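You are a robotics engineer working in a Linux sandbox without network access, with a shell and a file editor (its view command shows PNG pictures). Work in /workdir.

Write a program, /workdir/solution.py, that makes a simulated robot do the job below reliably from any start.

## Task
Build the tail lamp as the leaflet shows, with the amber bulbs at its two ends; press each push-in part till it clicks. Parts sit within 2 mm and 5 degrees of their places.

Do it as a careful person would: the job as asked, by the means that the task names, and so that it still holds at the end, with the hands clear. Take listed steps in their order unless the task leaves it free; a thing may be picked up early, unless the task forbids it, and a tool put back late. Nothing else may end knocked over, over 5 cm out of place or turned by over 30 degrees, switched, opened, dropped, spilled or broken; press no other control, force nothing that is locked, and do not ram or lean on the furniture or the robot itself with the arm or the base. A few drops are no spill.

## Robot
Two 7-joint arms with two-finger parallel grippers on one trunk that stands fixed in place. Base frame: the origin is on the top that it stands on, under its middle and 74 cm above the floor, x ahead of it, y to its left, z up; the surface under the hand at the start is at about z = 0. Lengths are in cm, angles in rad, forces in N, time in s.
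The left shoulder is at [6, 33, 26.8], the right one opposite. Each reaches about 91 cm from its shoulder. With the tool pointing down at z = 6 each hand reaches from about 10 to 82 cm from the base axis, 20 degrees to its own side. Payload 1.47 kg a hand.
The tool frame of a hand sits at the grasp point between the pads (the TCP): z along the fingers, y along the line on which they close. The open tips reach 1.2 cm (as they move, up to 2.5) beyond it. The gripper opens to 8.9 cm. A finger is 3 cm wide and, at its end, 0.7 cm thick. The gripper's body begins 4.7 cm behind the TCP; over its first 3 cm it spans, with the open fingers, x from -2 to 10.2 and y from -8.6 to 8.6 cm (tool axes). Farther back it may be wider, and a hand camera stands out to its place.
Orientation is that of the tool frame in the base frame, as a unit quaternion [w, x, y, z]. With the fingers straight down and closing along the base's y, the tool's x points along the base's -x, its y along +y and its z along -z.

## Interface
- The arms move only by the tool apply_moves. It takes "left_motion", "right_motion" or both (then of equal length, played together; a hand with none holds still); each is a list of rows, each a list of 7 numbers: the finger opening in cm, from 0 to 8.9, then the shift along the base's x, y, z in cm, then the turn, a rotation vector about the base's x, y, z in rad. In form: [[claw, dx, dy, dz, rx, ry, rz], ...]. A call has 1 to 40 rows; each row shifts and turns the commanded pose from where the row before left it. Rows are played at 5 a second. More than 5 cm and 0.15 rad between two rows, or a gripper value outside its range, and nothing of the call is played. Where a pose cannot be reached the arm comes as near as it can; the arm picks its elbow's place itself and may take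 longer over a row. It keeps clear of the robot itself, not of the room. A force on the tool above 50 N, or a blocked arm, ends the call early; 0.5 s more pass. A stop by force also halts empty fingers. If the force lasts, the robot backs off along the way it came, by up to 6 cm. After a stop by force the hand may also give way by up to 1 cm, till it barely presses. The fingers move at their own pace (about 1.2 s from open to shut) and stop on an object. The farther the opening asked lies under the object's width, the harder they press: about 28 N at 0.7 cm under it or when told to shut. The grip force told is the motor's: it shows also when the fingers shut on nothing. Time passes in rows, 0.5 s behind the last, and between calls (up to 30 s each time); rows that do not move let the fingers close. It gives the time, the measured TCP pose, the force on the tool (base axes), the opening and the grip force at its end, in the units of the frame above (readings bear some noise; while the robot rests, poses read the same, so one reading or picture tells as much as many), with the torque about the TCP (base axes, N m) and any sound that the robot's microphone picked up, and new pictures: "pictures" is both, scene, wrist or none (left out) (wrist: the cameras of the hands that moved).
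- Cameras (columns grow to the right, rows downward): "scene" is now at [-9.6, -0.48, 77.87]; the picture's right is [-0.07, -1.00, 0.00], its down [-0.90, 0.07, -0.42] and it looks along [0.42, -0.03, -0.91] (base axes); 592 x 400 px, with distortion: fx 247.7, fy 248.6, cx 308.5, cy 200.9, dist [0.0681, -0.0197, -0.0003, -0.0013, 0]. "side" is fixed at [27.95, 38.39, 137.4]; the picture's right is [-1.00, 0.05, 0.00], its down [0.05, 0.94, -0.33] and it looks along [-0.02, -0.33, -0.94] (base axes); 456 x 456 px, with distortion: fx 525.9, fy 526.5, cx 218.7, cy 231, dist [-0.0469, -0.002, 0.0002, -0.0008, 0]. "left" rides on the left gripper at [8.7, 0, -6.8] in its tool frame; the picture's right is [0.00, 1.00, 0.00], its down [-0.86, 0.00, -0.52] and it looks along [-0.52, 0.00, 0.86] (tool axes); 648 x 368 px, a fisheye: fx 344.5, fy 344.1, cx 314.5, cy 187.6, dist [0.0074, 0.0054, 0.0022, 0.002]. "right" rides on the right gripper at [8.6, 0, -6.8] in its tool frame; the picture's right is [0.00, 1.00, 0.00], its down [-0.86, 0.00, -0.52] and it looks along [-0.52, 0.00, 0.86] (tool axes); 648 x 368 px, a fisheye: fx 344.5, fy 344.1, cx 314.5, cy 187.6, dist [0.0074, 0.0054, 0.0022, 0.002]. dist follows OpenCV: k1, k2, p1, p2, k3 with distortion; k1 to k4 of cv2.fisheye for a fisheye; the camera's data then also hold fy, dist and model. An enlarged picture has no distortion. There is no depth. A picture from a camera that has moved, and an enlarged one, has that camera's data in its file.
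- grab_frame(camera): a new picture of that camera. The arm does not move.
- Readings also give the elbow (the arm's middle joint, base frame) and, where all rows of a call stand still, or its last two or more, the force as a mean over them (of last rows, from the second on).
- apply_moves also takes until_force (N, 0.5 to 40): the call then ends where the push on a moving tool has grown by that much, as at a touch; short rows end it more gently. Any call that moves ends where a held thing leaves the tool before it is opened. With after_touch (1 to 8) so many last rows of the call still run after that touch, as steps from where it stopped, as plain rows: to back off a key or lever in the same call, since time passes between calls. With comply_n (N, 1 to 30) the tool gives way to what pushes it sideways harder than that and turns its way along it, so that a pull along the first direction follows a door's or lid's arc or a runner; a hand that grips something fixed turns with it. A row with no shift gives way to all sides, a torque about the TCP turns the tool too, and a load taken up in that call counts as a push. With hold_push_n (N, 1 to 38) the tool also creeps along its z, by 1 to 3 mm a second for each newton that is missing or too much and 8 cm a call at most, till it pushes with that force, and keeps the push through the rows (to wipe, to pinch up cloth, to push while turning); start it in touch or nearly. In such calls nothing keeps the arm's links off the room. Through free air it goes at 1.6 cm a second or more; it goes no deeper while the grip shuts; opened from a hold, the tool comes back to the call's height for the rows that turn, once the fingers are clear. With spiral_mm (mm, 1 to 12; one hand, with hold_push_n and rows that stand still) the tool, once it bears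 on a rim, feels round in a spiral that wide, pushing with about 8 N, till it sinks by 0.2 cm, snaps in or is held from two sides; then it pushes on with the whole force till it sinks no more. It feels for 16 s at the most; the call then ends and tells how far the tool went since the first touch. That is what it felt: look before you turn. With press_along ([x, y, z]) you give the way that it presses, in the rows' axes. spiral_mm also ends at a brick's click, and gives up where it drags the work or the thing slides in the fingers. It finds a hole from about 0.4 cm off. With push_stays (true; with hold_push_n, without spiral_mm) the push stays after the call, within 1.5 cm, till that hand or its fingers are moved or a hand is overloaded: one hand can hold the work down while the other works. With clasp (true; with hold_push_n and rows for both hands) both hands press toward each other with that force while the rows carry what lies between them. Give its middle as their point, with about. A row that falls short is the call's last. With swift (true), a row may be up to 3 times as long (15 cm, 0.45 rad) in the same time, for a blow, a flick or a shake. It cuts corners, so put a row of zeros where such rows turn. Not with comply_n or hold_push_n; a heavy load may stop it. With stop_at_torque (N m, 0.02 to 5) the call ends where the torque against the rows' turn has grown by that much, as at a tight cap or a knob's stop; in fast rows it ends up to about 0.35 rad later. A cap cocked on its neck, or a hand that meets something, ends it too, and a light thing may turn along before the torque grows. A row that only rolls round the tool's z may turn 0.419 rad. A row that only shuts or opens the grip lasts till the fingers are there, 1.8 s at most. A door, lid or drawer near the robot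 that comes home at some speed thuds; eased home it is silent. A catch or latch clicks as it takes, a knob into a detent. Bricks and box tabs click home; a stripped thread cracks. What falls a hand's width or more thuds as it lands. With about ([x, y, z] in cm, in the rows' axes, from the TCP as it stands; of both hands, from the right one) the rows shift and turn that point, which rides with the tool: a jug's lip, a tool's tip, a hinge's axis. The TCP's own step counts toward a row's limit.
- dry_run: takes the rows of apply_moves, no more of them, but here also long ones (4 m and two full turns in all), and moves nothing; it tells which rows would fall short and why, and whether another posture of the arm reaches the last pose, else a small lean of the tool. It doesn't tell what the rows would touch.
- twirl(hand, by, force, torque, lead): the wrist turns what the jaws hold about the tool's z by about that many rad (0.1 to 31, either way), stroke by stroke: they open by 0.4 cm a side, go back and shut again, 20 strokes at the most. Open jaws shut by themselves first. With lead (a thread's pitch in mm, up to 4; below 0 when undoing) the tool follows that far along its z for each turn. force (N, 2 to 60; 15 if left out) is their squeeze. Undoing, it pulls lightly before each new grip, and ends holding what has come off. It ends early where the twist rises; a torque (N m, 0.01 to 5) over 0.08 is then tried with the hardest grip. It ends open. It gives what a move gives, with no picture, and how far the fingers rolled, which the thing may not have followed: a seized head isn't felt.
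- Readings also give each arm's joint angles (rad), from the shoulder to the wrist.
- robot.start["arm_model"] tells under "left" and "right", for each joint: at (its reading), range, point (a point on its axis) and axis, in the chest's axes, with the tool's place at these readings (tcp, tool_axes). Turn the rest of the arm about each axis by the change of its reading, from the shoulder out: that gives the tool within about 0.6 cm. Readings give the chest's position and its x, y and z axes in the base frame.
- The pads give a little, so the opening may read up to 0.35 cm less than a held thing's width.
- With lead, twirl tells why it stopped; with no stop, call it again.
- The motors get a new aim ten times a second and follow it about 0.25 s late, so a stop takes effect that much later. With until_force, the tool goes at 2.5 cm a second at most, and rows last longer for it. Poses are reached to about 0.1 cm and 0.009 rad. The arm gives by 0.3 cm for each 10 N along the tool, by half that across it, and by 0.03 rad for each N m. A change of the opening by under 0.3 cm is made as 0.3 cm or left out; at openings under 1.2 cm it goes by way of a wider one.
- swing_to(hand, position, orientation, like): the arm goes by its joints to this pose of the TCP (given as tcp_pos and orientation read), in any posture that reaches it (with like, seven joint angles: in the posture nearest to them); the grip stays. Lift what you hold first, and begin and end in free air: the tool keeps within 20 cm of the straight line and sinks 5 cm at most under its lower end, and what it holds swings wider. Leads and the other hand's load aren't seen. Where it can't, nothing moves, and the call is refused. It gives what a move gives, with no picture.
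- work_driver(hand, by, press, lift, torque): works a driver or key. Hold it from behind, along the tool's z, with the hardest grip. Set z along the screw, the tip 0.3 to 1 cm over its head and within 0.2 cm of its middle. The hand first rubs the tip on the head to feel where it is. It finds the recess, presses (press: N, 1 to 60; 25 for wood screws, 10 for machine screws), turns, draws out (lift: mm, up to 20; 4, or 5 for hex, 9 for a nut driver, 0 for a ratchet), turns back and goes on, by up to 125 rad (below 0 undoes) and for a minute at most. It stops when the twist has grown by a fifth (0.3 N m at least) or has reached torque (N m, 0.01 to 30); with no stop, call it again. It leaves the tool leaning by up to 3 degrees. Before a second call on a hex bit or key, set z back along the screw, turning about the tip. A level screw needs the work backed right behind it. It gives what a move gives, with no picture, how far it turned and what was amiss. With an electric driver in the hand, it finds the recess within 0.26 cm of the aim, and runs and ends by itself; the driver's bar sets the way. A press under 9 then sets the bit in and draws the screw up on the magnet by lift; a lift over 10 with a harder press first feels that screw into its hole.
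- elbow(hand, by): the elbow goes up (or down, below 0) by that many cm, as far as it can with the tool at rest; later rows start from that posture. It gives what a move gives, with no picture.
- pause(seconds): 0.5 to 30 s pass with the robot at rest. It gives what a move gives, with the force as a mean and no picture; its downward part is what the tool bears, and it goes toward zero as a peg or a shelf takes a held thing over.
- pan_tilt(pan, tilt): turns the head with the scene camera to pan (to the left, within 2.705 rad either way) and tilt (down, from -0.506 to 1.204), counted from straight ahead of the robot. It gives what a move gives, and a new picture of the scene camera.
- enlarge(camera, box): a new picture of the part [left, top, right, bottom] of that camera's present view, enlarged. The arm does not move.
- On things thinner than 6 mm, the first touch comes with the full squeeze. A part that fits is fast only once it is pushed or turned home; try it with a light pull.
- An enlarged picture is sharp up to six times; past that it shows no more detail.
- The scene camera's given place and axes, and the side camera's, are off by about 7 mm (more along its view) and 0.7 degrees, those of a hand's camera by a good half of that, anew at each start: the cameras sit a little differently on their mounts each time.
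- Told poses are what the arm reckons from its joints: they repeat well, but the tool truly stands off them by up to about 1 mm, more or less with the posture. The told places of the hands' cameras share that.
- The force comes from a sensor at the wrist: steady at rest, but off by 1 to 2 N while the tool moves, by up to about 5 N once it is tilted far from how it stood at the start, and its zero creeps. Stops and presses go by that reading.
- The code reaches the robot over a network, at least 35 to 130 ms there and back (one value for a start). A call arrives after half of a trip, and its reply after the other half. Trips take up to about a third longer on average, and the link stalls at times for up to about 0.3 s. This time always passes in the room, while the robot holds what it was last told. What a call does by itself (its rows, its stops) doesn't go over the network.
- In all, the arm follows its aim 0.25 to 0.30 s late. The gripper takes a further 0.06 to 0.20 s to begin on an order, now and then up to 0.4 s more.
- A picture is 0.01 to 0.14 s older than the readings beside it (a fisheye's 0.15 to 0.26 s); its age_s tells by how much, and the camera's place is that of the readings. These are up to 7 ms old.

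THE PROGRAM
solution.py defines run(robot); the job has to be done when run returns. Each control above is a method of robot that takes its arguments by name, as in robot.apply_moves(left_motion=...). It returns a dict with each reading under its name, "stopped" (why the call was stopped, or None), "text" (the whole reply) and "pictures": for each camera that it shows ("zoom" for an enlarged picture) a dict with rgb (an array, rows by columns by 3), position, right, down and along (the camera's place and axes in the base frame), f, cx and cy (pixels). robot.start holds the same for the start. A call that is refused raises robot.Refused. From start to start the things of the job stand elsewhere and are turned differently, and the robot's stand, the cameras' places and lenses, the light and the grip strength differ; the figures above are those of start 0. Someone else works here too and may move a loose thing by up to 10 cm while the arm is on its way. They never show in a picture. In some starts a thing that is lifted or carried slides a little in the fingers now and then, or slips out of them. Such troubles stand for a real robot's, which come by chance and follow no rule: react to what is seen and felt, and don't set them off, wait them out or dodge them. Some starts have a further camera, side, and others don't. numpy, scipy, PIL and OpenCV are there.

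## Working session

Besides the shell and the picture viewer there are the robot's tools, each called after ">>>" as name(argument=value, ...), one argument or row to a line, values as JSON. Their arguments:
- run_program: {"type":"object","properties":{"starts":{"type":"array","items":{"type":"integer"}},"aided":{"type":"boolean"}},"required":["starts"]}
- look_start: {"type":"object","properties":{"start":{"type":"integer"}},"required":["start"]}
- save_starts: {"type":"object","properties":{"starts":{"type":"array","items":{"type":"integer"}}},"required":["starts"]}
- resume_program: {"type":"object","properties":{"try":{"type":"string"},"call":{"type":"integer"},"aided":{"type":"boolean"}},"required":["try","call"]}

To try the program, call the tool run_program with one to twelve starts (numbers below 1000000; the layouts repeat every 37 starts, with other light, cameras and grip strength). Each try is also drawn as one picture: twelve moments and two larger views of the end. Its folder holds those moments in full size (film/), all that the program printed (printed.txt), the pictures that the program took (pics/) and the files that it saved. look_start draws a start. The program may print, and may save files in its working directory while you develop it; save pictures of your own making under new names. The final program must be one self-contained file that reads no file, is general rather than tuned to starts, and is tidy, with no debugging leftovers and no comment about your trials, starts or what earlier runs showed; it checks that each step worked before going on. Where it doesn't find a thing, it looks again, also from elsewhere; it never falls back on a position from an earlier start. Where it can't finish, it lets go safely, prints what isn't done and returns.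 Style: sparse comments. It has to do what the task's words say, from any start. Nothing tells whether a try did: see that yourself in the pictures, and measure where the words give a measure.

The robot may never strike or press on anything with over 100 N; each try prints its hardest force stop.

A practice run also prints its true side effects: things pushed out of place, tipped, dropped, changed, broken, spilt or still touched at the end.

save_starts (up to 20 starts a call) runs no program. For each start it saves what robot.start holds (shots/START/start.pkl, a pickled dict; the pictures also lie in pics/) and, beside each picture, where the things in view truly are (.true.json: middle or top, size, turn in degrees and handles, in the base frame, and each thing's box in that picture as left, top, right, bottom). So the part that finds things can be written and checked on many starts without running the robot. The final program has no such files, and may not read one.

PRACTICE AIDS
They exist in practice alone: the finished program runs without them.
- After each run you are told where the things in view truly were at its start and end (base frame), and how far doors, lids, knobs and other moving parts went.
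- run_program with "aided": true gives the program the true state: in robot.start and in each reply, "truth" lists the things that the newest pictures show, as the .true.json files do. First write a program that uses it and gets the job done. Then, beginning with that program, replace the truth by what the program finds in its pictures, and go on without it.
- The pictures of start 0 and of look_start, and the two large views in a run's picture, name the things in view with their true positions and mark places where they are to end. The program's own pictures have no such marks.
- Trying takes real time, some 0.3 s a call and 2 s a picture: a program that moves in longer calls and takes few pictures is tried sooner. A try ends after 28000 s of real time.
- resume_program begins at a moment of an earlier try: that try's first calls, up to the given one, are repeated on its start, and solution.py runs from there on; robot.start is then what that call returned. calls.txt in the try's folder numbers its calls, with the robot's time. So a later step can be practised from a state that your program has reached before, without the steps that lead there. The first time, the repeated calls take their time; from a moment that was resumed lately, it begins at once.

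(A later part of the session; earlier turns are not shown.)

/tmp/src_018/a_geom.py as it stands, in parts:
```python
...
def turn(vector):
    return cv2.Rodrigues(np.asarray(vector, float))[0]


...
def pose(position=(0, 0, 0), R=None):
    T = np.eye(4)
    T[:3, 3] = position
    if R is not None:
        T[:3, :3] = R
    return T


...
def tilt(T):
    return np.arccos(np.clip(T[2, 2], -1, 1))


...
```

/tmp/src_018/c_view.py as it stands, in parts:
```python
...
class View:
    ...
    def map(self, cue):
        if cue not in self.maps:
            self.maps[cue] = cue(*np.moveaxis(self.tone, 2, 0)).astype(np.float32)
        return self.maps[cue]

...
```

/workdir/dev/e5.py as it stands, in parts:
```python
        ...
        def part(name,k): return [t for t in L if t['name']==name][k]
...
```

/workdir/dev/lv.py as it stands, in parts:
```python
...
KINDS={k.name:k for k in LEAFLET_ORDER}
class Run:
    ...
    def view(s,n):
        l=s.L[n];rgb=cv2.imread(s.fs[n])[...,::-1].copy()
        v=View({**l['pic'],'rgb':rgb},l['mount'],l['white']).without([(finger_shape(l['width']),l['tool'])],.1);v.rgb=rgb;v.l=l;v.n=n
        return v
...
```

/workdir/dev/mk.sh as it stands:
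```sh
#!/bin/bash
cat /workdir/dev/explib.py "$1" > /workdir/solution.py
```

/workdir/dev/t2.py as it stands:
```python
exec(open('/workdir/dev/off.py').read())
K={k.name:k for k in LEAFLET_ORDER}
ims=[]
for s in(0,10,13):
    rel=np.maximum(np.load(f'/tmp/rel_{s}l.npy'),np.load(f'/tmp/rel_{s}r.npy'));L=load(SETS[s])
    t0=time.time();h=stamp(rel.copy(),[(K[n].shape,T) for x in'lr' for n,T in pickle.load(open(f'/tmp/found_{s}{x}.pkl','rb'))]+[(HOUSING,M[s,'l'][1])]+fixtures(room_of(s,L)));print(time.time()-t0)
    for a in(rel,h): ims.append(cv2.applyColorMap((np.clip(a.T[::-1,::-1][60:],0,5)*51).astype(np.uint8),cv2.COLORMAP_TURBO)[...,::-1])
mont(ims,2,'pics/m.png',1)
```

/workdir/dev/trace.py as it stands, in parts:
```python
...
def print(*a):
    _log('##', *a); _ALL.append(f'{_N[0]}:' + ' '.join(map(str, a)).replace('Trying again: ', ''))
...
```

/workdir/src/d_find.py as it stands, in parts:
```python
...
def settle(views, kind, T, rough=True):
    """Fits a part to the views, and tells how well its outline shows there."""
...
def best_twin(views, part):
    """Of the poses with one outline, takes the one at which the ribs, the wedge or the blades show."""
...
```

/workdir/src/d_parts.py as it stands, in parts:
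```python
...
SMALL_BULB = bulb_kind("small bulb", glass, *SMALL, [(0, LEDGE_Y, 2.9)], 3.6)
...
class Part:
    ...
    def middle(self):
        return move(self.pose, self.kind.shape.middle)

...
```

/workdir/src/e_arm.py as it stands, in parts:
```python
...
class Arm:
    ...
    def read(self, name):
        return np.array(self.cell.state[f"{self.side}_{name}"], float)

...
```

```bash
cd /workdir && cat dev/ed.py && cat mk.sh && cat dev/go_on.py && cat dev/trace.py | head -120 && cat src/d_lamp.py
```

```text
import os; os.chdir('/workdir')
def sub(path, old, new):
    s = open(path).read(); assert s.count(old) == 1, (path, old, s.count(old)); open(path, 'w').write(s.replace(old, new))
def between(path, a, b, new):
    s = open(path).read(); i = s.index(a); j = s.index(b, i); open(path, 'w').write(s[:i] + new + s[j:])
G, K, U, V, L, R, F, A, P, C, J, T = [f'src/{n}.py' for n in 'a_geom b_kin c_cues c_view d_lamp d_parts d_find e_arm f_plan g_cell h_job'.split()] + ['dev/trace.py']
#!/bin/sh
# mk.sh [final]: builds solution.py from src (with the trace unless final)
cd /workdir
if [ "$1" = final ]; then cat src/a_geom.py src/b_kin.py src/c_cues.py src/c_view.py src/d_lamp.py src/d_parts.py src/d_find.py src/e_arm.py src/f_plan.py src/g_cell.py src/h_job.py > solution.py
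else (echo "import os; os.environ['OMP_NUM_THREADS'] = os.environ['OPENBLAS_NUM_THREADS'] = '1'"; cat src/a_geom.py src/b_kin.py src/c_cues.py src/c_view.py src/d_lamp.py src/d_parts.py src/d_find.py src/e_arm.py src/f_plan.py src/g_cell.py src/h_job.py dev/trace.py $2) > solution.py; fi
python -c "import solution" && wc -l solution.py
_persist = Job.persist
def _go_on(self, step, tries):
    if tries < 12: return _persist(self, step, tries)
    if not _persist(self, step, 6): print('GAVE UP')
    return True
Job.persist = _go_on


# ---- development trace (never part of the final program)
import os, sys, resource, pickle, time, traceback, builtins
cv2.setNumThreads(1)
np.set_printoptions(precision=2, suppress=True, linewidth=200)
_LOG = None; _N = [0]; _PICS = []; _T0 = time.time(); _ALL = []; _SW = []
def _log(*a):
    builtins.print(*a, file=_LOG, flush=True)
def print(*a):
    _log('##', *a); _ALL.append(f'{_N[0]}:' + ' '.join(map(str, a)).replace('Trying again: ', ''))
def _p(T): return f'{T[:3,3]} t{np.degrees(tilt(T)):.0f} y{np.degrees(heading(T)):.0f}'
def _fmt(x):
    if isinstance(x, Part): return f'<{x.kind.name} {x.middle} t{np.degrees(tilt(x.pose)):.0f} y{np.degrees(heading(x.pose)):.0f} s{x.score:.2f}>'
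    if isinstance(x, Kind): return x.name
    if isinstance(x, Arm): return x.side
    if isinstance(x, View): return f'V{getattr(x,"n","")}'
    if isinstance(x, np.ndarray): return '{' + _p(x) + '}' if x.shape == (4, 4) else str(x) if x.size < 8 else f'array{x.shape}'
    if isinstance(x, (list, tuple)): return '[' + ' '.join(_fmt(y) for y in x[:5]) + ']'
    if isinstance(x, float): return f'{x:.2f}'
    return str(x)[:40]
_call = Cell.call
def _traced(self, name, **k):
    _N[0] += 1
    q0 = self.arms[k['hand']].joints if 'hand' in k else None
    try: return _call(self, name, **k)
    except self.robot.Refused as e:
        _log(f'  {_N[0]} {name} REFUSED', str(e)[:200]); raise
    finally:
        side = k.get('hand') or ('left' if 'left_motion' in k else 'right' if 'right_motion' in k else None)
        if name == 'swing_to': _SW.append((side, q0, k['like'], self.arms[side].joints, self.arms[side].other.joints))
        if not side and self.state['heard']: _log(f'  {_N[0]} {name} HEARD', self.state['heard'])
        if side:
            a = self.arms[side]; s = self.state
            o = ' '.join(f'{x}={y}' for x, y in k.items() if x in ('until_force', 'hold_push_n', 'spiral_mm'))
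            d = np.sum(k[side + '_motion'], 0)[1:4] if name == 'apply_moves' else ''
            _log(f'  {_N[0]} {name[:5]} {side[0]} {d} {o} -> {a.tool[:3,3]} t{np.degrees(np.arccos(min(1,-a.tool[2,2]))):.0f} F{a.read("force")} w{a.width:.2f} g{a.read("grip_force"):.0f}', 'HEARD ' + str(s['heard']) if s['heard'] else '', 'STOP ' + s['stopped'].split(':', 1)[-1].split(';')[0].replace('the force on the tool changed by as much as was asked', 'touch')[:70] if s['stopped'] else '', s.get(f'the {side} tool went since the first touch', '') if 'spiral_mm' in k else '')
        if name == 'enlarge':
            _PICS.append(dict(n=_N[0], cam=k['camera'], tag='', pic={x: y for x, y in self.state['pictures']['zoom'].items() if x != 'rgb'}, truth=self.state.get('truth')))
Cell.call = _traced
_picture = Cell.picture
def _tpicture(self, arm, target, radius):
    v = _picture(self, arm, target, radius); v.n = len(_PICS) - 1
    _PICS[-1].update(tag=sys._getframe(1).f_code.co_name + '/' + sys._getframe(2).f_code.co_name, mount=arm.mount, white=arm.white, tool=arm.tool, width=arm.width, housing=self.housing, leaflet=(self.room.leaflet, self.room.half),
                     held=arm.part and (arm.part.kind.name, arm.part.pose, arm.part.score), fits=[])
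    return v
Cell.picture = _tpicture
def _wrap(owner, name, after=None):
    f = getattr(owner, name) if owner else globals()[name]
    def g(*a, **k):
        args = ' '.join(_fmt(x) for x in (a[1:] if owner else a[:2] if name == 'find' else a[:1] if name in ('find_held', 'refit_housing', 'best_twin') else a)); t = time.process_time()
        if owner in (Job, Cell): _log(f'> {name} {args}')
        r = f(*a, **k)
        extra = after(a, r) if after else ''
        if r is not None or extra or owner not in (Job, Cell): _log(f'< {name}', '' if owner in (Job, Cell) else args, '=', _fmt(r), extra or '', f'{time.process_time() - t:.1f}s')
        return r
    setattr(owner, name, g) if owner else globals().__setitem__(name, g)
def _inspected(a, r):
    for v in r[1]: _PICS[v.n]['fits'].append((a[1].kind.name, a[1].pose))
    return _fmt(a[1])
def _surveyed(a, r):
    for p in _PICS[-4:]: p['fits'] = [(q.kind.name, q.pose) for q in a[0].loose]
    return '\n   ' + '\n   '.join(_fmt(p) for p in a[0].loose) + '\n   doubtful ' + ' '.join(_fmt(p) for p in a[0].doubtful)
def _held(a, r):
    _PICS[a[0].n]['fits'].append((r.kind.name, a[1].tool @ r.pose)); d = r.pose @ inv(a[1].part.pose)
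    return f'moved {r.middle - a[1].part.middle} {rotvec(d[:3,:3])}'
def _housed(a, r):
    for v in a[0]: _PICS[v.n]['fits'].append(('housing', r[0]))
    return f'moved {move(r[0], a[2]) - move(a[1], a[2])} {difference(a[1], r[0])[5]:.3f}'
for _n in ('pick', 'insert', 'press', 'restage', 'make_room', 'put_aside', 'work_on', 'sits', 'set_down'): _wrap(Job, _n)
_wrap(Job, 'line_up')
_wrap(Cell, 'inspect', _inspected); _wrap(Cell, 'survey', _surveyed); _wrap(Cell, 'search'); _wrap(Cell, 'refind_housing')
_wrap(Planner, 'direct', lambda a, r: r and f'pitch {np.degrees(np.arcsin(-r[1][2,0])):.0f} tip {r[1][:3,3] + r[1][:3,2] * fingertip(r[2])} pick tilt {np.degrees(np.arccos(min(1,-(a[1].pose @ r[1])[2,2]))):.0f}')
_wrap(None, 'find', lambda a, r: ' '.join(f'{p.raw[0]:.2f}/{p.raw[1]:.2f}' for p in r[:6])); _wrap(None, 'find_held', _held); _wrap(None, 'refit_housing', _housed); _wrap(None, 'best_twin')
_wrap(None, 'calibrate', lambda a, r: r and f'{difference(np.eye(4), r[0])} agree {[round(agreement([v], [(HOUSING, None)], r[1]), 2) for v in a[0]]}')
_run = run
def run(robot):
    global _LOG
    _LOG = open('log.txt', 'w')
    try: _run(robot)
    except Exception:
        _log(traceback.format_exc()); _ALL.append(traceback.format_exc()[-700:])
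    finally:
        pickle.dump(_PICS, open('log.pkl', 'wb')); pickle.dump(_SW, open('swings.pkl', 'wb'))
        builtins.print(f'{_N[0]} calls {len(_PICS)} pics {time.time() - _T0:.0f}s cpu {time.process_time():.0f}s {resource.getrusage(0).ru_maxrss >> 10}MB |', ' '.join(_ALL).replace('the ', '')[-600:])


# ---------------------------------------------------------------- the housing (origin: on the table, under its middle)

SOCKETS = (-9.36, -2.77, 2.77, 9.36)
FLOOR, RIM, LEDGE_Y, RELAY_Y, TAB_X, TAB_TOP, PIN_X = 2.8, 3.38, -5.34, 5.54, 14.4, 2.39, 5.84


def housing_shape():
    solids = [lathe((1.11, FLOOR), (1.11, 3.7), (1.03, 3.8), x=x, n=24) for x in SOCKETS]
    solids += [lathe((0.76, FLOOR), (0.76, 3.5), (0.68, 3.6), y=LEDGE_Y, n=24), block(1.71, 1.71, 2.1, 3.29, y=RELAY_Y),
               np.vstack([block(16.05, 7.82, 0.25, 0.85), block(15.8, 7.57, 0, 1.1)]),
               block(16, 1.5, 1.1, TAB_TOP), block(8.24, 2.12, 1.1, FLOOR, y=-5.12)]
    curves = [oblong(0.74, 0.27, 3.8, x) for x in SOCKETS]
    curves += [oblong(0.48, 0.18, 3.6, y=LEDGE_Y), oblong(1.71, 1.71, 3.29, y=RELAY_Y), oblong(5.79, 2.98, RIM),
               oblong(2.41, 1.6, RIM, y=LEDGE_Y), oblong(2.17, 1.36, RIM, y=LEDGE_Y)]
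    for s in (-1, 1):
        curves += [ring(0.43, FLOOR, s * PIN_X, LEDGE_Y, 24), ring(0.71, TAB_TOP, s * TAB_X, 0, 24),
                   oblong(0.13, 0.37, 3.29, s * 0.6, RELAY_Y), oblong(2.98, 2.98, RIM, s * SOCKETS[-1])]
    hidden = [block(12.58, 3.22, 1.1, FLOOR), block(1.71, 2.2, 1.1, 2.1, y=RELAY_Y - 0.5),
              block(2.41, 0.12, FLOOR, RIM, y=LEDGE_Y - 1.48), block(2.41, 0.12, FLOOR, RIM, y=LEDGE_Y + 1.48)]
    for s in (-1, 1):
        hidden += [block(12.58, 0.12, FLOOR, RIM, y=s * 3.1), block(0.12, 3.22, FLOOR, RIM, s * 12.46),
                   block(0.3, 3.22, FLOOR, RIM, s * 6.08), block(0.12, 1.6, FLOOR, RIM, s * 2.29, LEDGE_Y)]
    return Shape(solids, curves, hidden), Shape(solids[:6], (), hidden)


HOUSING, WHITE_PIECES = housing_shape()


def fingertip(opening):
    """How far the fingers reach beyond the TCP."""
    return 5.5 * np.sqrt(1 - ((opening / 2 - 0.9) / 5.5) ** 2) - 2.99


def finger_shape(opening):
    tip, solids = fingertip(opening), []
    for s in (-1, 1):
        for inner, outer, half, end, length, r in ((0, 0.7, 1.6, 0, 4, 0.5), (0.7, 1.2, 0.8, 0.7, 3.6, 0)):
            solids.append(block(half, length / 2, s * (opening / 2 + inner), s * (opening / 2 + outer), 0, tip - end - length / 2, r)[:, [0, 2, 1]])
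        solids.append(np.vstack([oblong(1.5, 1.3, tip - 4, 0, s * (opening / 2 + 1.7)), oblong(1.5, 2.6, -6, 0, s * (opening / 4 + 3.6))]))
    return Shape(solids)


def plan_of(view, image, middle, half, z, step):
    """The picture laid flat on the plane at that height; rows run along y and columns along x."""
    xs, ys = (middle[k] + np.arange(-half[k], half[k] + 1e-6, step) for k in (0, 1))
    grid = np.stack([*np.meshgrid(xs, ys), np.full((len(ys), len(xs)), z)], -1)
    pixels = view.project(grid)
    return grid, sample(image, pixels), view.sees(pixels)


def locate(view, layers, middle, span, yaws):
    """The pose on the table at which each layer's points (all at one height) fall best on its image, and how well."""
    step, best = 0.2, (0, None)
    n = int(max(norm(points[:, :2]).max() for _, points in layers) / step) + 1
    plans = [plan_of(view, image, middle, np.add(span, n * step), points[0, 2], step) for image, points in layers]
    maps = [blur(np.where(seen, plan, 0.4).astype(np.float32), 0.3 / step) for _, plan, seen in plans]
    for yaw in yaws:
        R = turn(Z * yaw)
        score = np.prod([sum(image[n + j:len(image) - n + j, n + i:image.shape[1] - n + i]
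                             for i, j, _ in np.round(points @ R.T / step).astype(int)) / len(points)
                         for image, (_, points) in zip(maps, layers)], axis=0)
        j, i = np.unravel_index(score.argmax(), score.shape)
        if score[j, i] > best[0]:
            best = (score[j, i], pose((*plans[0][0][n + j, n + i, :2], 0), R))
    return best


def spot_housing(view, middle, span, yaws):
    """Finds the bare housing by its white sockets on black."""
    _, tones, seen = plan_of(view, view.map(light), middle, np.add(span, 10), 3.6, 0.3)
    tones = view.map(light) - np.percentile(tones[seen], 5)
    sockets = np.array([(x, 0, 3.6) for x in SOCKETS] + [(0, LEDGE_Y, 3.6), (0, RELAY_Y, 3.6)])
    ground = np.array([(x, y, 3.6) for x in SOCKETS for y in (-2, 2)] + [(x, LEDGE_Y, 3.6) for x in (-6, -3, 3, 6)])
    bright = blur(ramp(tones, 0.7, 1.0), 0.5 * view.scale(np.r_[middle, 3.6]))
    plate = 0.5 + ramp(view.map(blue), 0, 0.2) / 2, np.array([(x, 6.3, 1.1) for x in (-7, -5, 5, 7)])
    score, T = locate(view, [(bright, sockets), (ramp(tones, 0.8, 0.5), ground), plate], middle, span, yaws)
    return T if score > 0.2 else None


def spot_plate(view, near):
    """Finds the housing, whatever it bears, by the blue plate that it lies on."""
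    plate = ramp(view.map(blue), 0, 0.25)
    inside, outside = (along(oblong(16.05 + d, 7.82 + d, 1.0), 1.5)[0] for d in (-0.35, 0.4))
    inside = inside[(np.abs(inside[:, 1]) > 4) & (np.abs(inside[:, 0]) > 9) | (inside[:, 1] > 7)]
    return locate(view, [(plate, inside), (1 - plate, outside)], near[:2, 3], (12, 12), heading(near) + np.arange(-0.6, 0.61, 0.025))


def measure_room(room, whole, near):
    """The walls stand where the table's green ends; the leaflet is a white line 42 cm long on it."""
    grid, plan, seen = plan_of(whole, whole.map(green), (45, 0), (45, 80), 0, 0.5)
    _, labels, stats, _ = cv2.connectedComponentsWithStats(((plan > 0.5) & seen).astype(np.uint8))
    table = (stats[labels, cv2.CC_STAT_AREA] > 1200) & (labels > 0)
    x, y = np.where(table, grid[..., 0], 0), np.where(table, grid[..., 1], 0)
    ahead, beside = (grid[0, :, 0] > 40) & (grid[0, :, 0] < 68), np.abs(np.abs(grid[:, 0, 1]) - 40) < 10
    room.right = min(room.right, np.percentile(y.min(0)[ahead], 30) + 1)
    room.left = np.clip(np.percentile(y.max(0)[ahead], 60), room.left, 62)
    room.back = max(room.back, np.percentile(x.max(1)[beside], 70) - 1)
    foot = [(0.5, y, 0) for y in np.linspace(-20.3, 20.3, 15)]
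    before = [(-0.5, y, 0) for y in np.linspace(-20, 20, 15)] + [(0.4, y, 0) for y in (-23, -22.2, -21.8, 21.8, 22.2, 23)]
    paper = near.map(grey) * ramp(near.map(light), 4.6, 4.9)
    score, T = locate(near, [(paper, np.array(foot)), (1 - paper, np.array(before))], (55, 0), (12, 25), np.arange(-0.3, 0.31, 0.015))
    if score > 0.4:
        room.leaflet, room.half = T, 21.5


def fixtures(room):
    stand = np.vstack([oblong(9, room.half, 0, 8.6), oblong(0.5, room.half, 26, 15.5)])
    column = Shape([lathe((7.0, 0), (7.0, 1.6), n=24), lathe((5.0, 0), (5.0, 22), n=24)])
    return [(Shape([stand]), room.leaflet), (Shape([lathe((6.5, 0), (6.5, 3), n=16), lathe((3.5, 0), (3.5, 30), n=16)]), pose()),
            *((column, pose(place * (1, 1, 0))) for place in SHOULDER.values())]


def calibrate(views, rough):
    """The hand camera's true place on its mount, and the housing's pose, from views all round the housing."""
    placed = []
    for view in views:
        T = spot_housing(view, rough[:2, 3], (4, 4), heading(rough) + np.arange(-0.12, 0.121, 0.015))
        if T is None:
            return None
        T = fit([view], [(WHITE_PIECES, light)], T, (0.5, 0.5, 0.8, 0.008, 0.008, 0.03), (0.7, 0.5, 0.3, 0.2))
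        placed.append(fit([view], [(HOUSING, None)], T, (0.1, 0.1, 0.2, 0.008, 0.008, 0.005), (0.12, 0.1)))
    spread = np.r_[0.5, 0.5, 0.5, 0.008, 0.008, 0.008, 2, 2, 0.01, 1e-4, 1e-4, 0.05, np.full(3 * len(views), 0.03)]

    def scene(x):
        cameras = [shifted(nudged(view.told, x[:6]), x[12 + 3 * k:15 + 3 * k]) for k, view in enumerate(views)]
        return cameras, nudged(rough, x[6:12])

    def errors(x):
        cameras, T = scene(x)
        return np.concatenate([m.errors(T, camera) for m, camera in zip(matches, cameras)])

    matches, x = [Match(view, HOUSING, T, 0.1) for view, T in zip(views, placed)], np.zeros(len(spread))
    for reach in (200, 40, 8, 2):
        for m in matches:
            m.reach = reach
        x = solve(errors, matches, spread, x)
    for reach in (0.12, 0.08):
        cameras, T = scene(x)
        for view, camera in zip(views, cameras):
            view.pose = camera
        matches = [Match(view, HOUSING, T, reach) for view in views]
        x = solve(errors, matches, spread, x)
    return nudged(np.eye(4), x[:6]), scene(x)[1]


def refit_housing(views, T, place):
    """The housing's pose as these views show it round a place on it, and how well they do."""
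    looks, about, found = [(HOUSING, None)], T @ pose(place), []
    for reaches in ((0.15, 0.1, 0.07), (0.6, 0.35, 0.15, 0.07)):
        near = fit(views, looks, T, (0.3, 0.3, 0.03, 0.002, 0.002, 0.015), reaches, about)
        found.append((near, agreement(views, looks, near)))
    return max(found, key=lambda f: f[1])
```

```bash
cd /workdir && cat dev/lv.py && ls runs | tail -30 && ls dev && cat src/c_view.py
```

```text
# views of a real run: R=Run(17,4); v=R.view(102); python dev/lv.py run start:V,V,.. [start:V..] [c=cols] [s=scale] [crop=cm]
exec(open('/workdir/dev/off.py').read())
KINDS={k.name:k for k in LEAFLET_ORDER}
class Run:
    def __init__(s,run,start):
        d=f'/workdir/runs/{run:03d}_start{start}';s.L=pickle.load(open(d+'/log.pkl','rb'));s.start=start
        s.fs=sorted(glob.glob(d+'/pics/*_zoom.png'),key=lambda f:int(f.split('/')[-1].split('_')[0]))
    def view(s,n):
        l=s.L[n];rgb=cv2.imread(s.fs[n])[...,::-1].copy()
        v=View({**l['pic'],'rgb':rgb},l['mount'],l['white']).without([(finger_shape(l['width']),l['tool'])],.1);v.rgb=rgb;v.l=l;v.n=n
        return v
def overlay(v,fits=None,crop=0,gamma=.8):
    im=(255*(v.rgb/255.)**gamma).astype(np.uint8);c=None
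    for name,T in v.l['fits'] if fits is None else fits:
        if name=='housing': im=dots(v,move(T,HOUSING.edges(move(inv(T),v.eye),9/v.scale(T[:3,3]))[0]),(0,255,255),im,6)
        else:
            k=KINDS[name];im=show(v,k.shape,T,(255,0,255),im,8);c=move(T,k.shape.middle) if c is None else c
            for sh,_ in k.marks: im=show(v,sh,T,(0,255,0),im,12)
    if crop and c is not None:
        z=im.shape[0]/(2*crop*v.scale(c));u=v.project(c)
        im=cv2.warpAffine(im,np.array([[z,0,im.shape[1]/2-z*u[0]],[0,z,im.shape[0]/2-z*u[1]]]),im.shape[1::-1],flags=cv2.INTER_CUBIC)
    return im
if __name__=='__main__' and sys.argv[0].endswith('lv.py'):
    o=dict(a.split('=') for a in sys.argv[2:] if '=' in a);ims=[];tags=[]
    for a in sys.argv[2:]:
        if ':' in a:
            R=Run(int(sys.argv[1]),int(a.split(':')[0]))
            for n in map(int,a.split(':')[1].split(',')):
                ims.append(overlay(R.view(n),[] if 'raw' in o else None,float(o.get('crop',0)),float(o.get('g',.8))));tags.append(f'{R.start}:{n}')
    mont(ims,int(o.get('c',3)),'/workdir/pics/m.png',float(o.get('s',.7)),tags)
012_start18
013_start9
014_start9
015_start12
016_start12
017_start10
017_start12
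017_start16
017_start4
017_start9
018_start0
018_start1
018_start12
018_start16
018_start3
018_start4
018_start7
018_start9
019_start1
019_start7
020_start9
021_start9
022_start0
022_start1
022_start10
022_start12
022_start16
022_start3
022_start7
022_start9
at.py
cal1.pkl
cal1.py
cal2.pkl
cal2.py
cell0.py
col.py
col2.py
e1.py
e10.py
e2.py
e3.py
e4.py
e5.py
e6.py
e7.py
e8.py
e9.py
ed.py
errs.py
explib.py
fake.py
go_on.py
holds.py
inhand.py
ins.py
kin0.py
lg.sh
lv.py
m2.py
meas.py
meas2.py
mk.sh
mont.py
mounts.pkl
off.py
routes.py
sw.py
t.py
t2.py
t_cal.py
t_dim.py
t_dim2.py
t_dim3.py
t_find.py
t_gr.py
trace.py
v_find.py
v_hand.py
vb.py
walls.py


# ---------------------------------------------------------------- pictures

class View:
    """An enlarged picture. Colours are kept as logarithms, so that a shadow only shifts them."""

    def __init__(self, picture, mount=np.eye(4), white=np.zeros(3)):
        U, _, W = np.linalg.svd(np.c_[picture["right"], picture["down"], picture["along"]])
        self.told = pose(picture["position"], U @ W)
        self.pose = self.told @ mount
        self.f, self.centre = picture["f"], np.array([picture["cx"], picture["cy"]])
        self.size = np.array(picture["rgb"].shape[1::-1])
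        self.tone = (np.log(cv2.GaussianBlur(picture["rgb"].astype(np.float32), (0, 0), 0.8) + 10) - white).astype(np.float32)
        self.free = np.ones(self.tone.shape[:2], np.uint8)
        self.maps = {}

    @property
    def eye(self):
        return self.pose[:3, 3]

    def project(self, points, camera=None):
        seen = move(inv(self.pose if camera is None else camera), points)
        return self.f * seen[..., :2] / np.maximum(seen[..., 2:], 0.5) + self.centre

    def scale(self, point):
        """Pixels to the centimetre at that point."""
        return self.f / max((point - self.eye) @ self.pose[:3, 2], 0.5)

    def ground(self, pixels, z=0.0):
        rays = np.c_[(np.atleast_2d(pixels) - self.centre) / self.f, np.ones(len(np.atleast_2d(pixels)))] @ self.pose[:3, :3].T
        return self.eye + rays * (z - self.eye[2]) / np.minimum(rays[:, 2:], -0.05)

    def map(self, cue):
        if cue not in self.maps:
            self.maps[cue] = cue(*np.moveaxis(self.tone, 2, 0)).astype(np.float32)
        return self.maps[cue]

    def sees(self, pixels):
        return sample(self.free, pixels, cv2.BORDER_CONSTANT) > 0

    def without(self, things, margin):
        """The same view, less what these things (shapes with their poses) take up."""
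        view = copy.copy(self)
        view.free = self.free.copy()
        for shape, T in things:
            clouds = [move(T, s.corners) for s in shape.solids]
            ahead = [c[(c - self.eye) @ self.pose[:3, 2] > 0.5] for c in clouds]
            taken = paint(np.zeros_like(self.free), [self.project(c) for c in ahead if len(c)])
            if taken.any():
                reach = min(1 + int(margin * self.scale(move(T, shape.middle))), 40)
                view.free &= 1 - cv2.dilate(taken, np.ones((2 * reach + 1,) * 2, np.uint8))
        return view


def sample(image, pixels, border=cv2.BORDER_REPLICATE):
    flat = np.asarray(pixels, np.float32).reshape(-1, 2)
    padded = np.resize(flat, (len(flat) // 512 + 1, 512, 2)) if len(flat) else np.zeros((1, 512, 2), np.float32)
    values = cv2.remap(image, padded, None, cv2.INTER_LINEAR, borderMode=border)
    return values.reshape(-1, *image.shape[2:])[:len(flat)].reshape(np.shape(pixels)[:-1] + image.shape[2:])


def paint(image, clouds, value=1):
    for cloud in clouds:
        cv2.fillConvexPoly(image, cv2.convexHull(np.round(np.clip(cloud, -4000, 4000) * 16).astype(np.int32)), value, cv2.LINE_8, 4)
    return image


def blur(image, sigma):
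    return cv2.GaussianBlur(image, (0, 0), sigma)


def ramp(value, zero, one):
    return np.clip((value - zero) / (one - zero), 0, 1)


def balance(views):
    """The tint and level that bring the table to its standard green."""
    r, g, b = np.vstack([view.tone[::4, ::4].reshape(-1, 3) for view in views]).T
    green = (r - g < -0.12) & (b - g < -0.05) & (g > 3.8)
    return np.array([np.median((r - g)[green]) + 0.23, 0, np.median((b - g)[green]) + 0.15]) + np.percentile(g[green], 90) - 5


class Match:
    """The picture's edges nearest to those that a shape at T would show; with a cue, where that cue drops outward."""

    def __init__(self, view, shape, T, reach, cue=None):
        self.view = view
        scale = view.scale(move(T, shape.middle))
        points, ways = shape.edges(move(inv(T), view.eye), max(shape.radius / 60, 4 / scale), bool(cue))
        pixels = view.project(move(T, points))
        ways = unit(view.project(move(T, points + 0.01 * ways)) - pixels)
        seen = view.sees(pixels)
        self.points, pixels, ways = points[seen], pixels[seen], ways[seen]
        self.normals = np.c_[-ways[:, 1], ways[:, 0]]
        self.reach = max(reach * scale, 1.5)
        across = np.arange(-np.ceil(self.reach) - 1.5, np.ceil(self.reach) + 1.6, 0.5)
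        lines = pixels[:, None] + across[:, None] * self.normals[:, None]
        profile = sum(sample(view.map(cue) if cue else view.tone, lines + k * ways[:, None]) for k in (-1.5, 0, 1.5)) / 3
        step = profile[:, 4:] - profile[:, :-4]
        steep = np.maximum(step, 0) if cue else np.sqrt(step.mean(2) ** 2 + 4 * step.var(2))
        across = across[3:-3]
        peaks = (steep[:, 1:-1] >= steep[:, 2:]) & (steep[:, 1:-1] > steep[:, :-2])
        liking = peaks * np.sqrt(np.minimum(steep[:, 1:-1], 0.5)) * np.exp(-0.5 * (across / (0.6 * self.reach)) ** 2)
        row, k = np.arange(len(pixels)), liking.argmax(1)
        a, b, c = steep[row, k], steep[row, k + 1], steep[row, k + 2]
        self.offsets = across[k] + np.clip(0.25 * (a - c) / np.minimum(a - 2 * b + c, -1e-6), -0.5, 0.5)
        self.targets = pixels + self.offsets[:, None] * self.normals
        self.weights = ramp(b, 0.012, 0.07) * (liking.max(1) > 0)

    def errors(self, T, camera=None):
        return ((self.view.project(move(T, self.points), camera) - self.targets) * self.normals).sum(1)


def solve(errors, matches, spread, start=None, gain=0.3):
    """Robust least squares for a step whose parts are expected within spread of zero."""
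    x = np.zeros(len(spread)) if start is None else start
    weights = np.concatenate([m.weights for m in matches])
    reach = np.concatenate([np.full(len(m.weights), m.reach) for m in matches])
    base = errors(x)
    J = np.stack([(errors(x + 1e-4 * e) - base) / 1e-4 for e in np.eye(len(x))], 1)
    step, prior = np.zeros(len(x)), 1 / np.square(spread)
    for k in range(7):
        width = np.maximum(reach / (1.2 + 0.6 * k), 0.6)
        w = gain * weights / (1 + ((base + J @ step) / width) ** 2) ** 2
        step = -np.linalg.solve(J.T @ (J * w[:, None]) + np.diag(prior), J.T @ (w * base) + prior * x)
    return x + step


def fit(views, looks, T, spread, reaches, about=None, swell=1e-5, doubt=0.0):
    """Moves shapes, each with its cue, onto the pictures' edges.

    The spread is in the axes of the pose about. swell is the share by which the shapes' size may be off,
    doubt the distance by which whole stretches of their edges may."""
    middle = pose(looks[0][0].middle)
    about = T @ middle if about is None else about
    held = inv(about) @ T

    def errors(x):
        swollen = nudged(about, x[:6]) @ held @ middle @ np.diag([1 + x[6]] * 3 + [1]) @ inv(middle)
        return np.concatenate([m.errors(swollen) for m in matches])

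    x = np.zeros(7)
    for reach in reaches:
        matches = [Match(view, shape, nudged(about, x[:6]) @ held, reach, cue) for view in views for shape, cue in looks]
        shown = sum(m.weights.sum() for m in matches)
        x = solve(errors, matches, np.r_[spread, swell], x, 1 / (3.3 + shown / 12 * (doubt * views[0].scale(T[:3, 3])) ** 2))
    return nudged(about, x[:6]) @ held


def agreement(views, looks, T, within=0.05):
    """The share of the shapes' edges that the pictures show."""
    matches = [Match(view, shape, T, 2 * within, cue) for view in views for shape, cue in looks]
    shown = np.concatenate([m.weights * np.exp(-(2 * m.offsets / m.reach) ** 2) for m in matches])
    return shown.sum() / max(len(shown), 20)
```

```bash
cd /workdir && cat dev/off.py | head -30 && cat > /tmp/flip.py <<'EOF'
import sys
sys.argv=['x']
exec(open('/workdir/dev/lv.py').read())
from multiprocessing import Pool
def marks(views,part):
    best_twin(views,part); return part.scores.max()
def job(a):
    run,start=a
    try: R=Run(run,start)
    except Exception as e: return []
    out=[];i=0
    while i<len(R.L):
        l=R.L[i]
        if 'inspect' in l.get('tag','') and l['fits'] and 'bulb' in l['fits'][0][0]:
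            ns=[n for n in range(i,min(i+3,len(R.L))) if R.L[n].get('fits') and R.L[n]['fits'][0][0]==l['fits'][0][0] and np.allclose(R.L[n]['fits'][0][1],l['fits'][0][1])]
            views=[R.view(n) for n in ns];kind=KINDS[l['fits'][0][0]];T=l['fits'][0][1]
            a=settle(views,kind,T,False)
            flip=pose(Z*(kind.low+kind.top),turn(np.array([np.pi,0,0])))
            neck=0.9 if kind is not SMALL_BULB else 0.7
            flip=pose(Z*(neck+kind.height),turn(np.array([np.pi,0,0])))
            b=settle(views,kind,T@flip,True)
            ma,mb=marks(views,a),marks(views,b)
            out.append(f'{run}:{start}:{i} {kind.name[:5]} t{np.degrees(tilt(a.pose)):3.0f} z{a.middle[2]:.1f} s{a.score:.2f} m{ma:.2f} | t{np.degrees(tilt(b.pose)):3.0f} s{b.score:.2f} m{mb:.2f}'+(' <<<' if mb+b.score>ma+a.score-0.15 else ''))
            i+=len(ns)
        else: i+=1
    return out
with Pool(8) as p:
    for o in p.map(job,[(22,s) for s in (0,1,3,7,9,10,12,16)]+[(18,s) for s in (0,1,3,4,7,9,12,16)]):
        for l in o: print(l)
EOF
./mk.sh dev >/dev/null; timeout 550 python /tmp/flip.py > /tmp/flip.txt; wc -l /tmp/flip.txt; grep '<<<' /tmp/flip.txt; awk 'NR%6==0' /tmp/flip.txt
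```

```text
# offline loader
import sys,pickle,glob,json,time,os
for f in('a_geom','b_kin','c_view','c_cues','d_lamp','d_parts','d_find','e_arm','f_plan'):
    if os.path.exists(f'/workdir/src/{f}.py'): exec(compile(open(f'/workdir/src/{f}.py').read(),f,'exec'))
sys.path.insert(0,'/workdir/dev')
from mont import mont
from m2 import load
np.set_printoptions(precision=3,suppress=True,linewidth=170)
SETS={**{s:f'007_start{s}' for s in(0,1,3)},**{s:f'009_start{s}' for s in(2,4,7,8,9,10,11,13,16,17)}}
def truth(s):
    seen={}
    for f in glob.glob(f'/workdir/shots/{s%37}/pics/*.true.json'):
        for t in json.load(open(f))['things']: seen[(t['name'],tuple(t['centre']))]=t
    return list(seen.values())
def mkview(l,mount=np.eye(4),white=np.zeros(3)):
    v=View(l['pic'],mount,white);v.rgb=l['pic']['rgb'];v.tag=l['tag']
    if l['cam']!='scene': v=v.without([(finger_shape(l['state'][l['cam']+'_gripper_width']),v.told@inv(CAMERA))],.15 if mount[0,3] else .8)
    return v
def dots(v,P,col=(255,0,255),im=None,r=5):
    im=v.rgb.copy() if im is None else im
    for u in v.project(P):
        if abs(u).max()<5000: cv2.circle(im,tuple((u*8).round().astype(int)),r,col,-1,cv2.LINE_AA,3)
    return im
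def show(v,shape,T,col=(255,0,255),im=None,px=4):
    return dots(v,move(T,shape.edges(move(inv(T),v.eye),px/v.scale(T[:3,3]))[0]),col,im)
M=pickle.load(open('/workdir/dev/mounts.pkl','rb'))
def survey(s,h,L=None):
    L=L or load(SETS[s]);ls=[l for l in L if l['tag'].startswith('S'+h)]
    w=balance([View(l['pic']) for l in ls]);vs=[mkview(l,M[s,h][0],w) for l in ls]
    return [v.without([(HOUSING,M[s,h][1])]+fixtures(room_of(s,L)),.3) for v in vs]
150 /tmp/flip.txt
22:1:50 amber t  5 z2.8 s0.73 m0.55 | t177 s0.71 m0.44 <<<
22:7:73 clear t 81 z4.5 s0.34 m0.27 | t 89 s0.30 m0.26 <<<
22:7:76 clear t 95 z4.7 s0.36 m0.26 | t 94 s0.36 m0.22 <<<
22:7:79 clear t 24 z2.4 s0.41 m0.24 | t156 s0.42 m0.40 <<<
22:7:82 clear t 29 z2.4 s0.44 m0.23 | t154 s0.39 m0.37 <<<
22:7:85 clear t 37 z2.4 s0.45 m0.25 | t142 s0.42 m0.36 <<<
22:12:70 clear t 87 z4.4 s0.37 m0.29 | t 99 s0.33 m0.31 <<<
22:12:76 clear t 88 z4.5 s0.39 m0.28 | t 95 s0.36 m0.38 <<<
22:12:79 clear t 93 z4.5 s0.41 m0.29 | t 91 s0.36 m0.28 <<<
22:12:82 clear t 99 z4.6 s0.39 m0.39 | t 75 s0.41 m0.41 <<<
22:16:80 clear t179 z3.5 s0.73 m0.52 | t  1 s0.74 m1.12 <<<
22:16:86 clear t176 z2.4 s0.70 m0.35 | t  3 s0.68 m0.76 <<<
22:16:92 clear t177 z2.4 s0.76 m0.41 | t  0 s0.75 m1.12 <<<
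18:1:78 clear t180 z3.6 s0.82 m0.38 | t  1 s0.82 m1.02 <<<
18:1:110 small t  6 z4.3 s0.67 m0.54 | t174 s0.66 m0.49 <<<
18:1:113 small t  7 z4.3 s0.68 m0.55 | t174 s0.67 m0.47 <<<
22:0:75 clear t 89 z0.9 s0.74 m1.16 | t 90 s0.65 m0.30
22:1:63 clear t  3 z2.9 s0.55 m0.66 | t178 s0.56 m0.29
22:3:58 amber t  1 z1.9 s0.79 m0.99 | t179 s0.75 m0.42
22:7:60 clear t  0 z3.0 s0.82 m1.15 | t179 s0.82 m0.40
22:7:82 clear t 29 z2.4 s0.44 m0.23 | t154 s0.39 m0.37 <<<
22:9:65 clear t  1 z2.9 s0.75 m1.04 | t180 s0.71 m0.36
22:10:64 amber t 90 z1.0 s0.79 m0.83 | t 89 s0.70 m0.37
22:10:86 small t 89 z0.6 s0.79 m1.13 | t 91 s0.66 m0.38
22:12:50 amber t  1 z3.0 s0.76 m0.74 | t180 s0.74 m0.55
22:12:76 clear t 88 z4.5 s0.39 m0.28 | t 95 s0.36 m0.38 <<<
22:16:58 clear t  2 z3.0 s0.76 m1.07 | t179 s0.73 m0.51
22:16:80 clear t179 z3.5 s0.73 m0.52 | t  1 s0.74 m1.12 <<<
22:16:98 small t  1 z2.4 s0.67 m0.82 | t177 s0.67 m0.37
18:0:89 small t  1 z2.3 s0.68 m0.82 | t179 s0.67 m0.45
18:1:67 amber t 91 z0.9 s0.77 m0.67 | t 89 s0.71 m0.31
18:1:87 clear t 90 z1.0 s0.72 m0.98 | t 90 s0.61 m0.22
18:1:116 small t  2 z4.3 s0.66 m0.81 | t174 s0.64 m0.50
18:3:64 amber t 87 z0.9 s0.80 m0.54 | t 91 s0.65 m0.33
18:4:50 amber t  1 z2.8 s0.87 m0.94 | t178 s0.84 m0.51
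18:7:50 amber t  1 z3.0 s0.87 m0.90 | t179 s0.84 m0.52
18:9:55 amber t  1 z2.8 s0.87 m0.92 | t179 s0.84 m0.51
18:12:60 clear t  0 z1.9 s0.78 m1.16 | t179 s0.75 m0.42
18:16:55 amber t 87 z1.9 s0.80 m0.75 | t 91 s0.68 m0.37
18:16:79 clear t  1 z3.0 s0.67 m0.81 | t178 s0.66 m0.34
18:16:115 small t  6 z2.4 s0.64 m0.78 | t179 s0.67 m0.41
```

```bash
cd /workdir && cat dev/fake.py && cat /tmp/t2.py 2>/dev/null; grep -n -E "^> restage|^< restage|^< inspect|^< direct" runs/022_start10/log.txt | sed -n '1,200p' | grep -n -i -E "amber|restage" | head -30 | cut -c1-200
```

```text
# offline planning bench: a Job with a kinematic stand-in for the robot
import sys,pickle,glob,time,os,re
os.environ['OMP_NUM_THREADS']='1'
for f in 'a_geom b_kin c_cues c_view d_lamp d_parts d_find e_arm f_plan g_cell h_job'.split(): exec(compile(open(f'/workdir/src/{f}.py').read(),f,'exec'))
np.set_printoptions(precision=2,suppress=True,linewidth=190)
class Fake:
    class Refused(Exception): pass
    def __init__(s):
        s.start={}
        for side in SHOULDER: s.put(side,WAITING); s.start[side+'_gripper_width']=8.9
    def put(s,side,q):
        o,a=links(side,q); x,y,z,w=Rotation.from_matrix(a[0,3]).as_quat()
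        s.start.update({side+'_joint angles':list(q),side+'_tcp_pos':o[0,3],side+'_orientation':[w,x,y,z]})
def bench(H=pose((33,0,0),turn(Z*1.57)),right=-56):
    r=Fake(); j=Job(r); j.housing=H; j.room.right=right; j.room.back=72; j.room.left=58; j.room.leaflet=pose((56,3,0)); j.room.half=21.5
    j.fixtures=fixtures(j.room); stamp(j.fixed,j.fixtures); return r,j
def lying(kind,x,y,slope,k=0,z=0): return Part(kind,resting(kind,np.array([x,y,z],float),slope)[k])
def tl(T): return np.degrees(np.arccos(np.clip(-T[2,2],-1,1)))
exec(open('/workdir/dev/fake.py').read())
r,j=bench()
j.fitted=[Part(k,s) for k in LEAFLET_ORDER[:8] for s in k.seats]
def trial(part,seat):
    j.loose=[part]; t=time.time(); txt=''
    arms=j.arms_for(part.middle,part.kind.side); terr=j.terrain(part)
    txt+='views '+' '.join('%.2f'%spread(a.side,Planner(a,terr).viewpoints(part.middle,20.5,3),part.middle) for a in arms)
    for a in arms:
        p=Planner(a,terr).direct(part,j.housing@seat); txt+=f' | {a.side[0]} direct '+('-' if not p else '%.1f t%.0f'%(p[0],tl(part.pose@p[1])))
        if p: continue
        got=[]
        j.pick=lambda arm,part,g,w: got.append((arm.side[0],round(tl(part.pose@g)))); j.set_down=lambda arm,T: got.append((T[:3,3].round(0),round(tl(T))))
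        if a is arms[1]: j.restage(arms[0],part,seat); txt+=f' restage {got}'
    print(part.kind.name,part.middle.round(1),'t%.0f'%np.degrees(tilt(part.pose)),txt,'%.1fs'%(time.time()-t),flush=True)
for x,y in ((14.7,37.4),(15,29),(18,33),(22,40)):
    for s in (0,1.17,np.pi): trial(lying(GROMMET,x,y,s),GROMMET.seats[0])
for x,y in ((17,-37),(22.6,-48.2)): trial(lying(REFLECTOR,x,y,.65),REFLECTOR.seats[0]); trial(lying(REFLECTOR,x,y,np.pi),REFLECTOR.seats[0])
j.fitted=[Part(k,s) for k in LEAFLET_ORDER[:10] for s in k.seats]
for x,y in ((17,-37),(30,-30)):
    for k in (0,2,4):
        p=lying(RELAY,x,y,TAU/4,k); p.pose=p.pose@pose(R=turn(Z*k*.37)); trial(p,RELAY.seats[0])
j.fitted=[Part(k,s) for k in LEAFLET_ORDER[:1] for s in k.seats]
for kind in (AMBER,SMALL_BULB):
  for x,y in ((17,37),(30,30)):
    for s in (0,.5,TAU/4): trial(lying(kind,x,y,s,1),kind.seats[0])
13:246:< inspect  = [left [V50 V51 V52]] <amber bulb [28.69 23.68  3.  ] t1 y90 s0.64> 0.7s
14:249:< direct <amber bulb [28.69 23.68  3.  ] t1 y90 s0.64> {[38.8 -4.3  2.9] t0 y-177} = [1.40 {[-0.11 -0.23  4.72] t170 y64} 1.96 {[38.8 -4.3  2.7] t0 y-177}] pitch -10 tip [0.08 0.17 2.25] pick t
15:279:< inspect  = [left [V55 V56 V57]] <amber bulb [24.81  9.73  0.95] t88 y68 s0.52> 0.7s
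16:282:< direct <amber bulb [24.81  9.73  0.95] t88 y68 s0.52> {[19.99 -5.5   2.9 ] t0 y-177} = None  0.0s
17:283:< direct <amber bulb [24.81  9.73  0.95] t88 y68 s0.52> {[19.99 -5.5   2.9 ] t0 y-177} = None  0.0s
18:284:> restage left <amber bulb [24.81  9.73  0.95] t88 y68 s0.52> {[9.36 0.   2.9 ] t0 y0}
19:285:< direct <amber bulb [23.1   8.85  0.98] t90 y30 s1.00> {[19.99 -5.5   2.9 ] t0 y-177} = None  0.0s
20:286:< direct <amber bulb [23.1   8.85  0.98] t90 y-30 s1.00> {[19.99 -5.5   2.9 ] t0 y-177} = None  0.0s
21:287:< direct <amber bulb [23.1   8.85  0.98] t90 y-90 s1.00> {[19.99 -5.5   2.9 ] t0 y-177} = None  0.0s
22:288:< direct <amber bulb [36.45  9.3   0.98] t90 y30 s1.00> {[19.99 -5.5   2.9 ] t0 y-177} = None  0.0s
23:302:< restage  = True  1.8s
24:314:< inspect  = [left [V58 V59 V60]] <amber bulb [23.15  8.95  0.98] t90 y32 s1.00> 0.9s
25:317:< direct <amber bulb [23.15  8.95  0.98] t90 y32 s1.00> {[19.99 -5.5   2.9 ] t0 y-177} = None  0.0s
26:318:< direct <amber bulb [23.15  8.95  0.98] t90 y32 s1.00> {[19.99 -5.5   2.9 ] t0 y-177} = None  0.0s
27:319:> restage left <amber bulb [23.15  8.95  0.98] t90 y32 s1.00> {[9.36 0.   2.9 ] t0 y0}
28:320:< direct <amber bulb [23.1   8.85  0.98] t90 y30 s1.00> {[19.99 -5.5   2.9 ] t0 y-177} = None  0.0s
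29:321:< direct <amber bulb [23.1   8.85  0.98] t90 y-30 s1.00> {[19.99 -5.5   2.9 ] t0 y-177} = None  0.0s
30:322:< direct <amber bulb [23.1   8.85  0.98] t90 y-90 s1.00> {[19.99 -5.5   2.9 ] t0 y-177} = None  0.0s
31:323:< direct <amber bulb [36.45  9.3   0.98] t90 y0 s1.00> {[19.99 -5.5   2.9 ] t0 y-177} = None  0.0s
32:337:< restage  = True  2.3s
33:349:< inspect  = [left [V61 V62 V63]] <amber bulb [23.18  8.9   1.01] t90 y32 s1.00> 0.8s
34:352:< direct <amber bulb [23.18  8.9   1.01] t90 y32 s1.00> {[19.99 -5.5   2.9 ] t0 y-177} = None  0.0s
35:353:< direct <amber bulb [23.18  8.9   1.01] t90 y32 s1.00> {[19.99 -5.5   2.9 ] t0 y-177} = None  0.0s
36:354:> restage left <amber bulb [23.18  8.9   1.01] t90 y32 s1.00> {[9.36 0.   2.9 ] t0 y0}
37:355:< direct <amber bulb [23.1   8.85  0.98] t90 y30 s1.00> {[19.99 -5.5   2.9 ] t0 y-177} = None  0.0s
38:356:< direct <amber bulb [23.1   8.85  0.98] t90 y-30 s1.00> {[19.99 -5.5   2.9 ] t0 y-177} = None  0.0s
39:357:< direct <amber bulb [23.1   8.85  0.98] t90 y-90 s1.00> {[19.99 -5.5   2.9 ] t0 y-177} = None  0.0s
40:358:< direct <amber bulb [36.45  9.3   0.98] t90 y0 s1.00> {[19.99 -5.5   2.9 ] t0 y-177} = None  0.0s
41:372:< restage  = True  1.9s
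42:384:< inspect  = [left [V64 V65 V66]] <amber bulb [23.29  9.02  1.04] t90 y6 s1.00> 0.9s
```

```bash
cd /workdir; python dev/ins.py 22 grommet | cut -c1-200; python dev/ins.py 18 grommet | cut -c1-200;  cat dev/ins.py
```

```text
grommet | 0:1495 t20F 0.84 S(0.89)-0.05 P-0.04 | 1:697 t0F 0.11 P0.09 p* | 10:901 t10F 0.31 P0.30 p* | 10:982 t0F 0.12 P0.12 p* | 12:699 t0F 0.85 S(0.49)0.10 P0.10 | 16:911 t2F 0.25 P0.24 p* | 3:619 t
grommet | 0:643 t10F 0.06 P0.06 p* | 1:744 t20F 0.79 S(0.17)-0.09 P-0.11 p* | 12:689 t20F 0.89 S(0.08)0.08 P0.06 p* | 12:743 t8F 0.76 S(0.07)0.17 P0.16 X | 16:811 t20F 0.74 S(0.07)0.22 P0.20 p* | 3:60
# insertion statistics: touch height over home, spiral, outcome
import re,glob,sys,numpy as np,collections
rows=collections.defaultdict(list)
for f in sorted(sum([glob.glob('/workdir/runs/%03d_start*/log.txt'%int(r)) for r in sys.argv[1].split(',')],[])):
    L=open(f).read().split('\n'); kind=None
    for i,l in enumerate(L):
        m=re.match(r'< find_held V\d+ = <([a-z ]+) \[',l)
        if m: kind=m[1]
        m=re.match(r'< line_up += \[\{\[(.*?)\] t(\d+) y-?\d+\} (\w+)',l)
        if not m: continue
        T=np.array(m[1].split(),float); s=''; n=L[i+1].split()[0]
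        for k in L[i+1:i+22]:
            p=re.search(r'-> \[(.*?)\] t',k)
            if p and ('until_force' in k or 'hold_push' in k):
                d=np.array(p[1].split(),float)-T
                if 'w0.00' in k: s+=' p' if 'hold_push' in k else ''
                else: s+=' %s%.2f'%('S(%.2f)'%np.hypot(*d[:2]) if 'spiral' in k else 'P' if 'hold_push' in k else '',d[2])
            if 'snap' in k and not k.startswith('<'): s+='*'
            if k.startswith('> line_up') or k.startswith('##'): s+=' X'; break
            if k.startswith('< work_on'): s+='' if 'True' in k else ' FAIL'; break
        rows[kind].append(f'{f.split("start")[1][:-8]}:{n} t{180-int(m[2])}{m[3][0]}{s}')
for k,v in rows.items():
    if len(sys.argv)<3 or any(a in k for a in sys.argv[2:]): print(k,'|',' | '.join(v))
```

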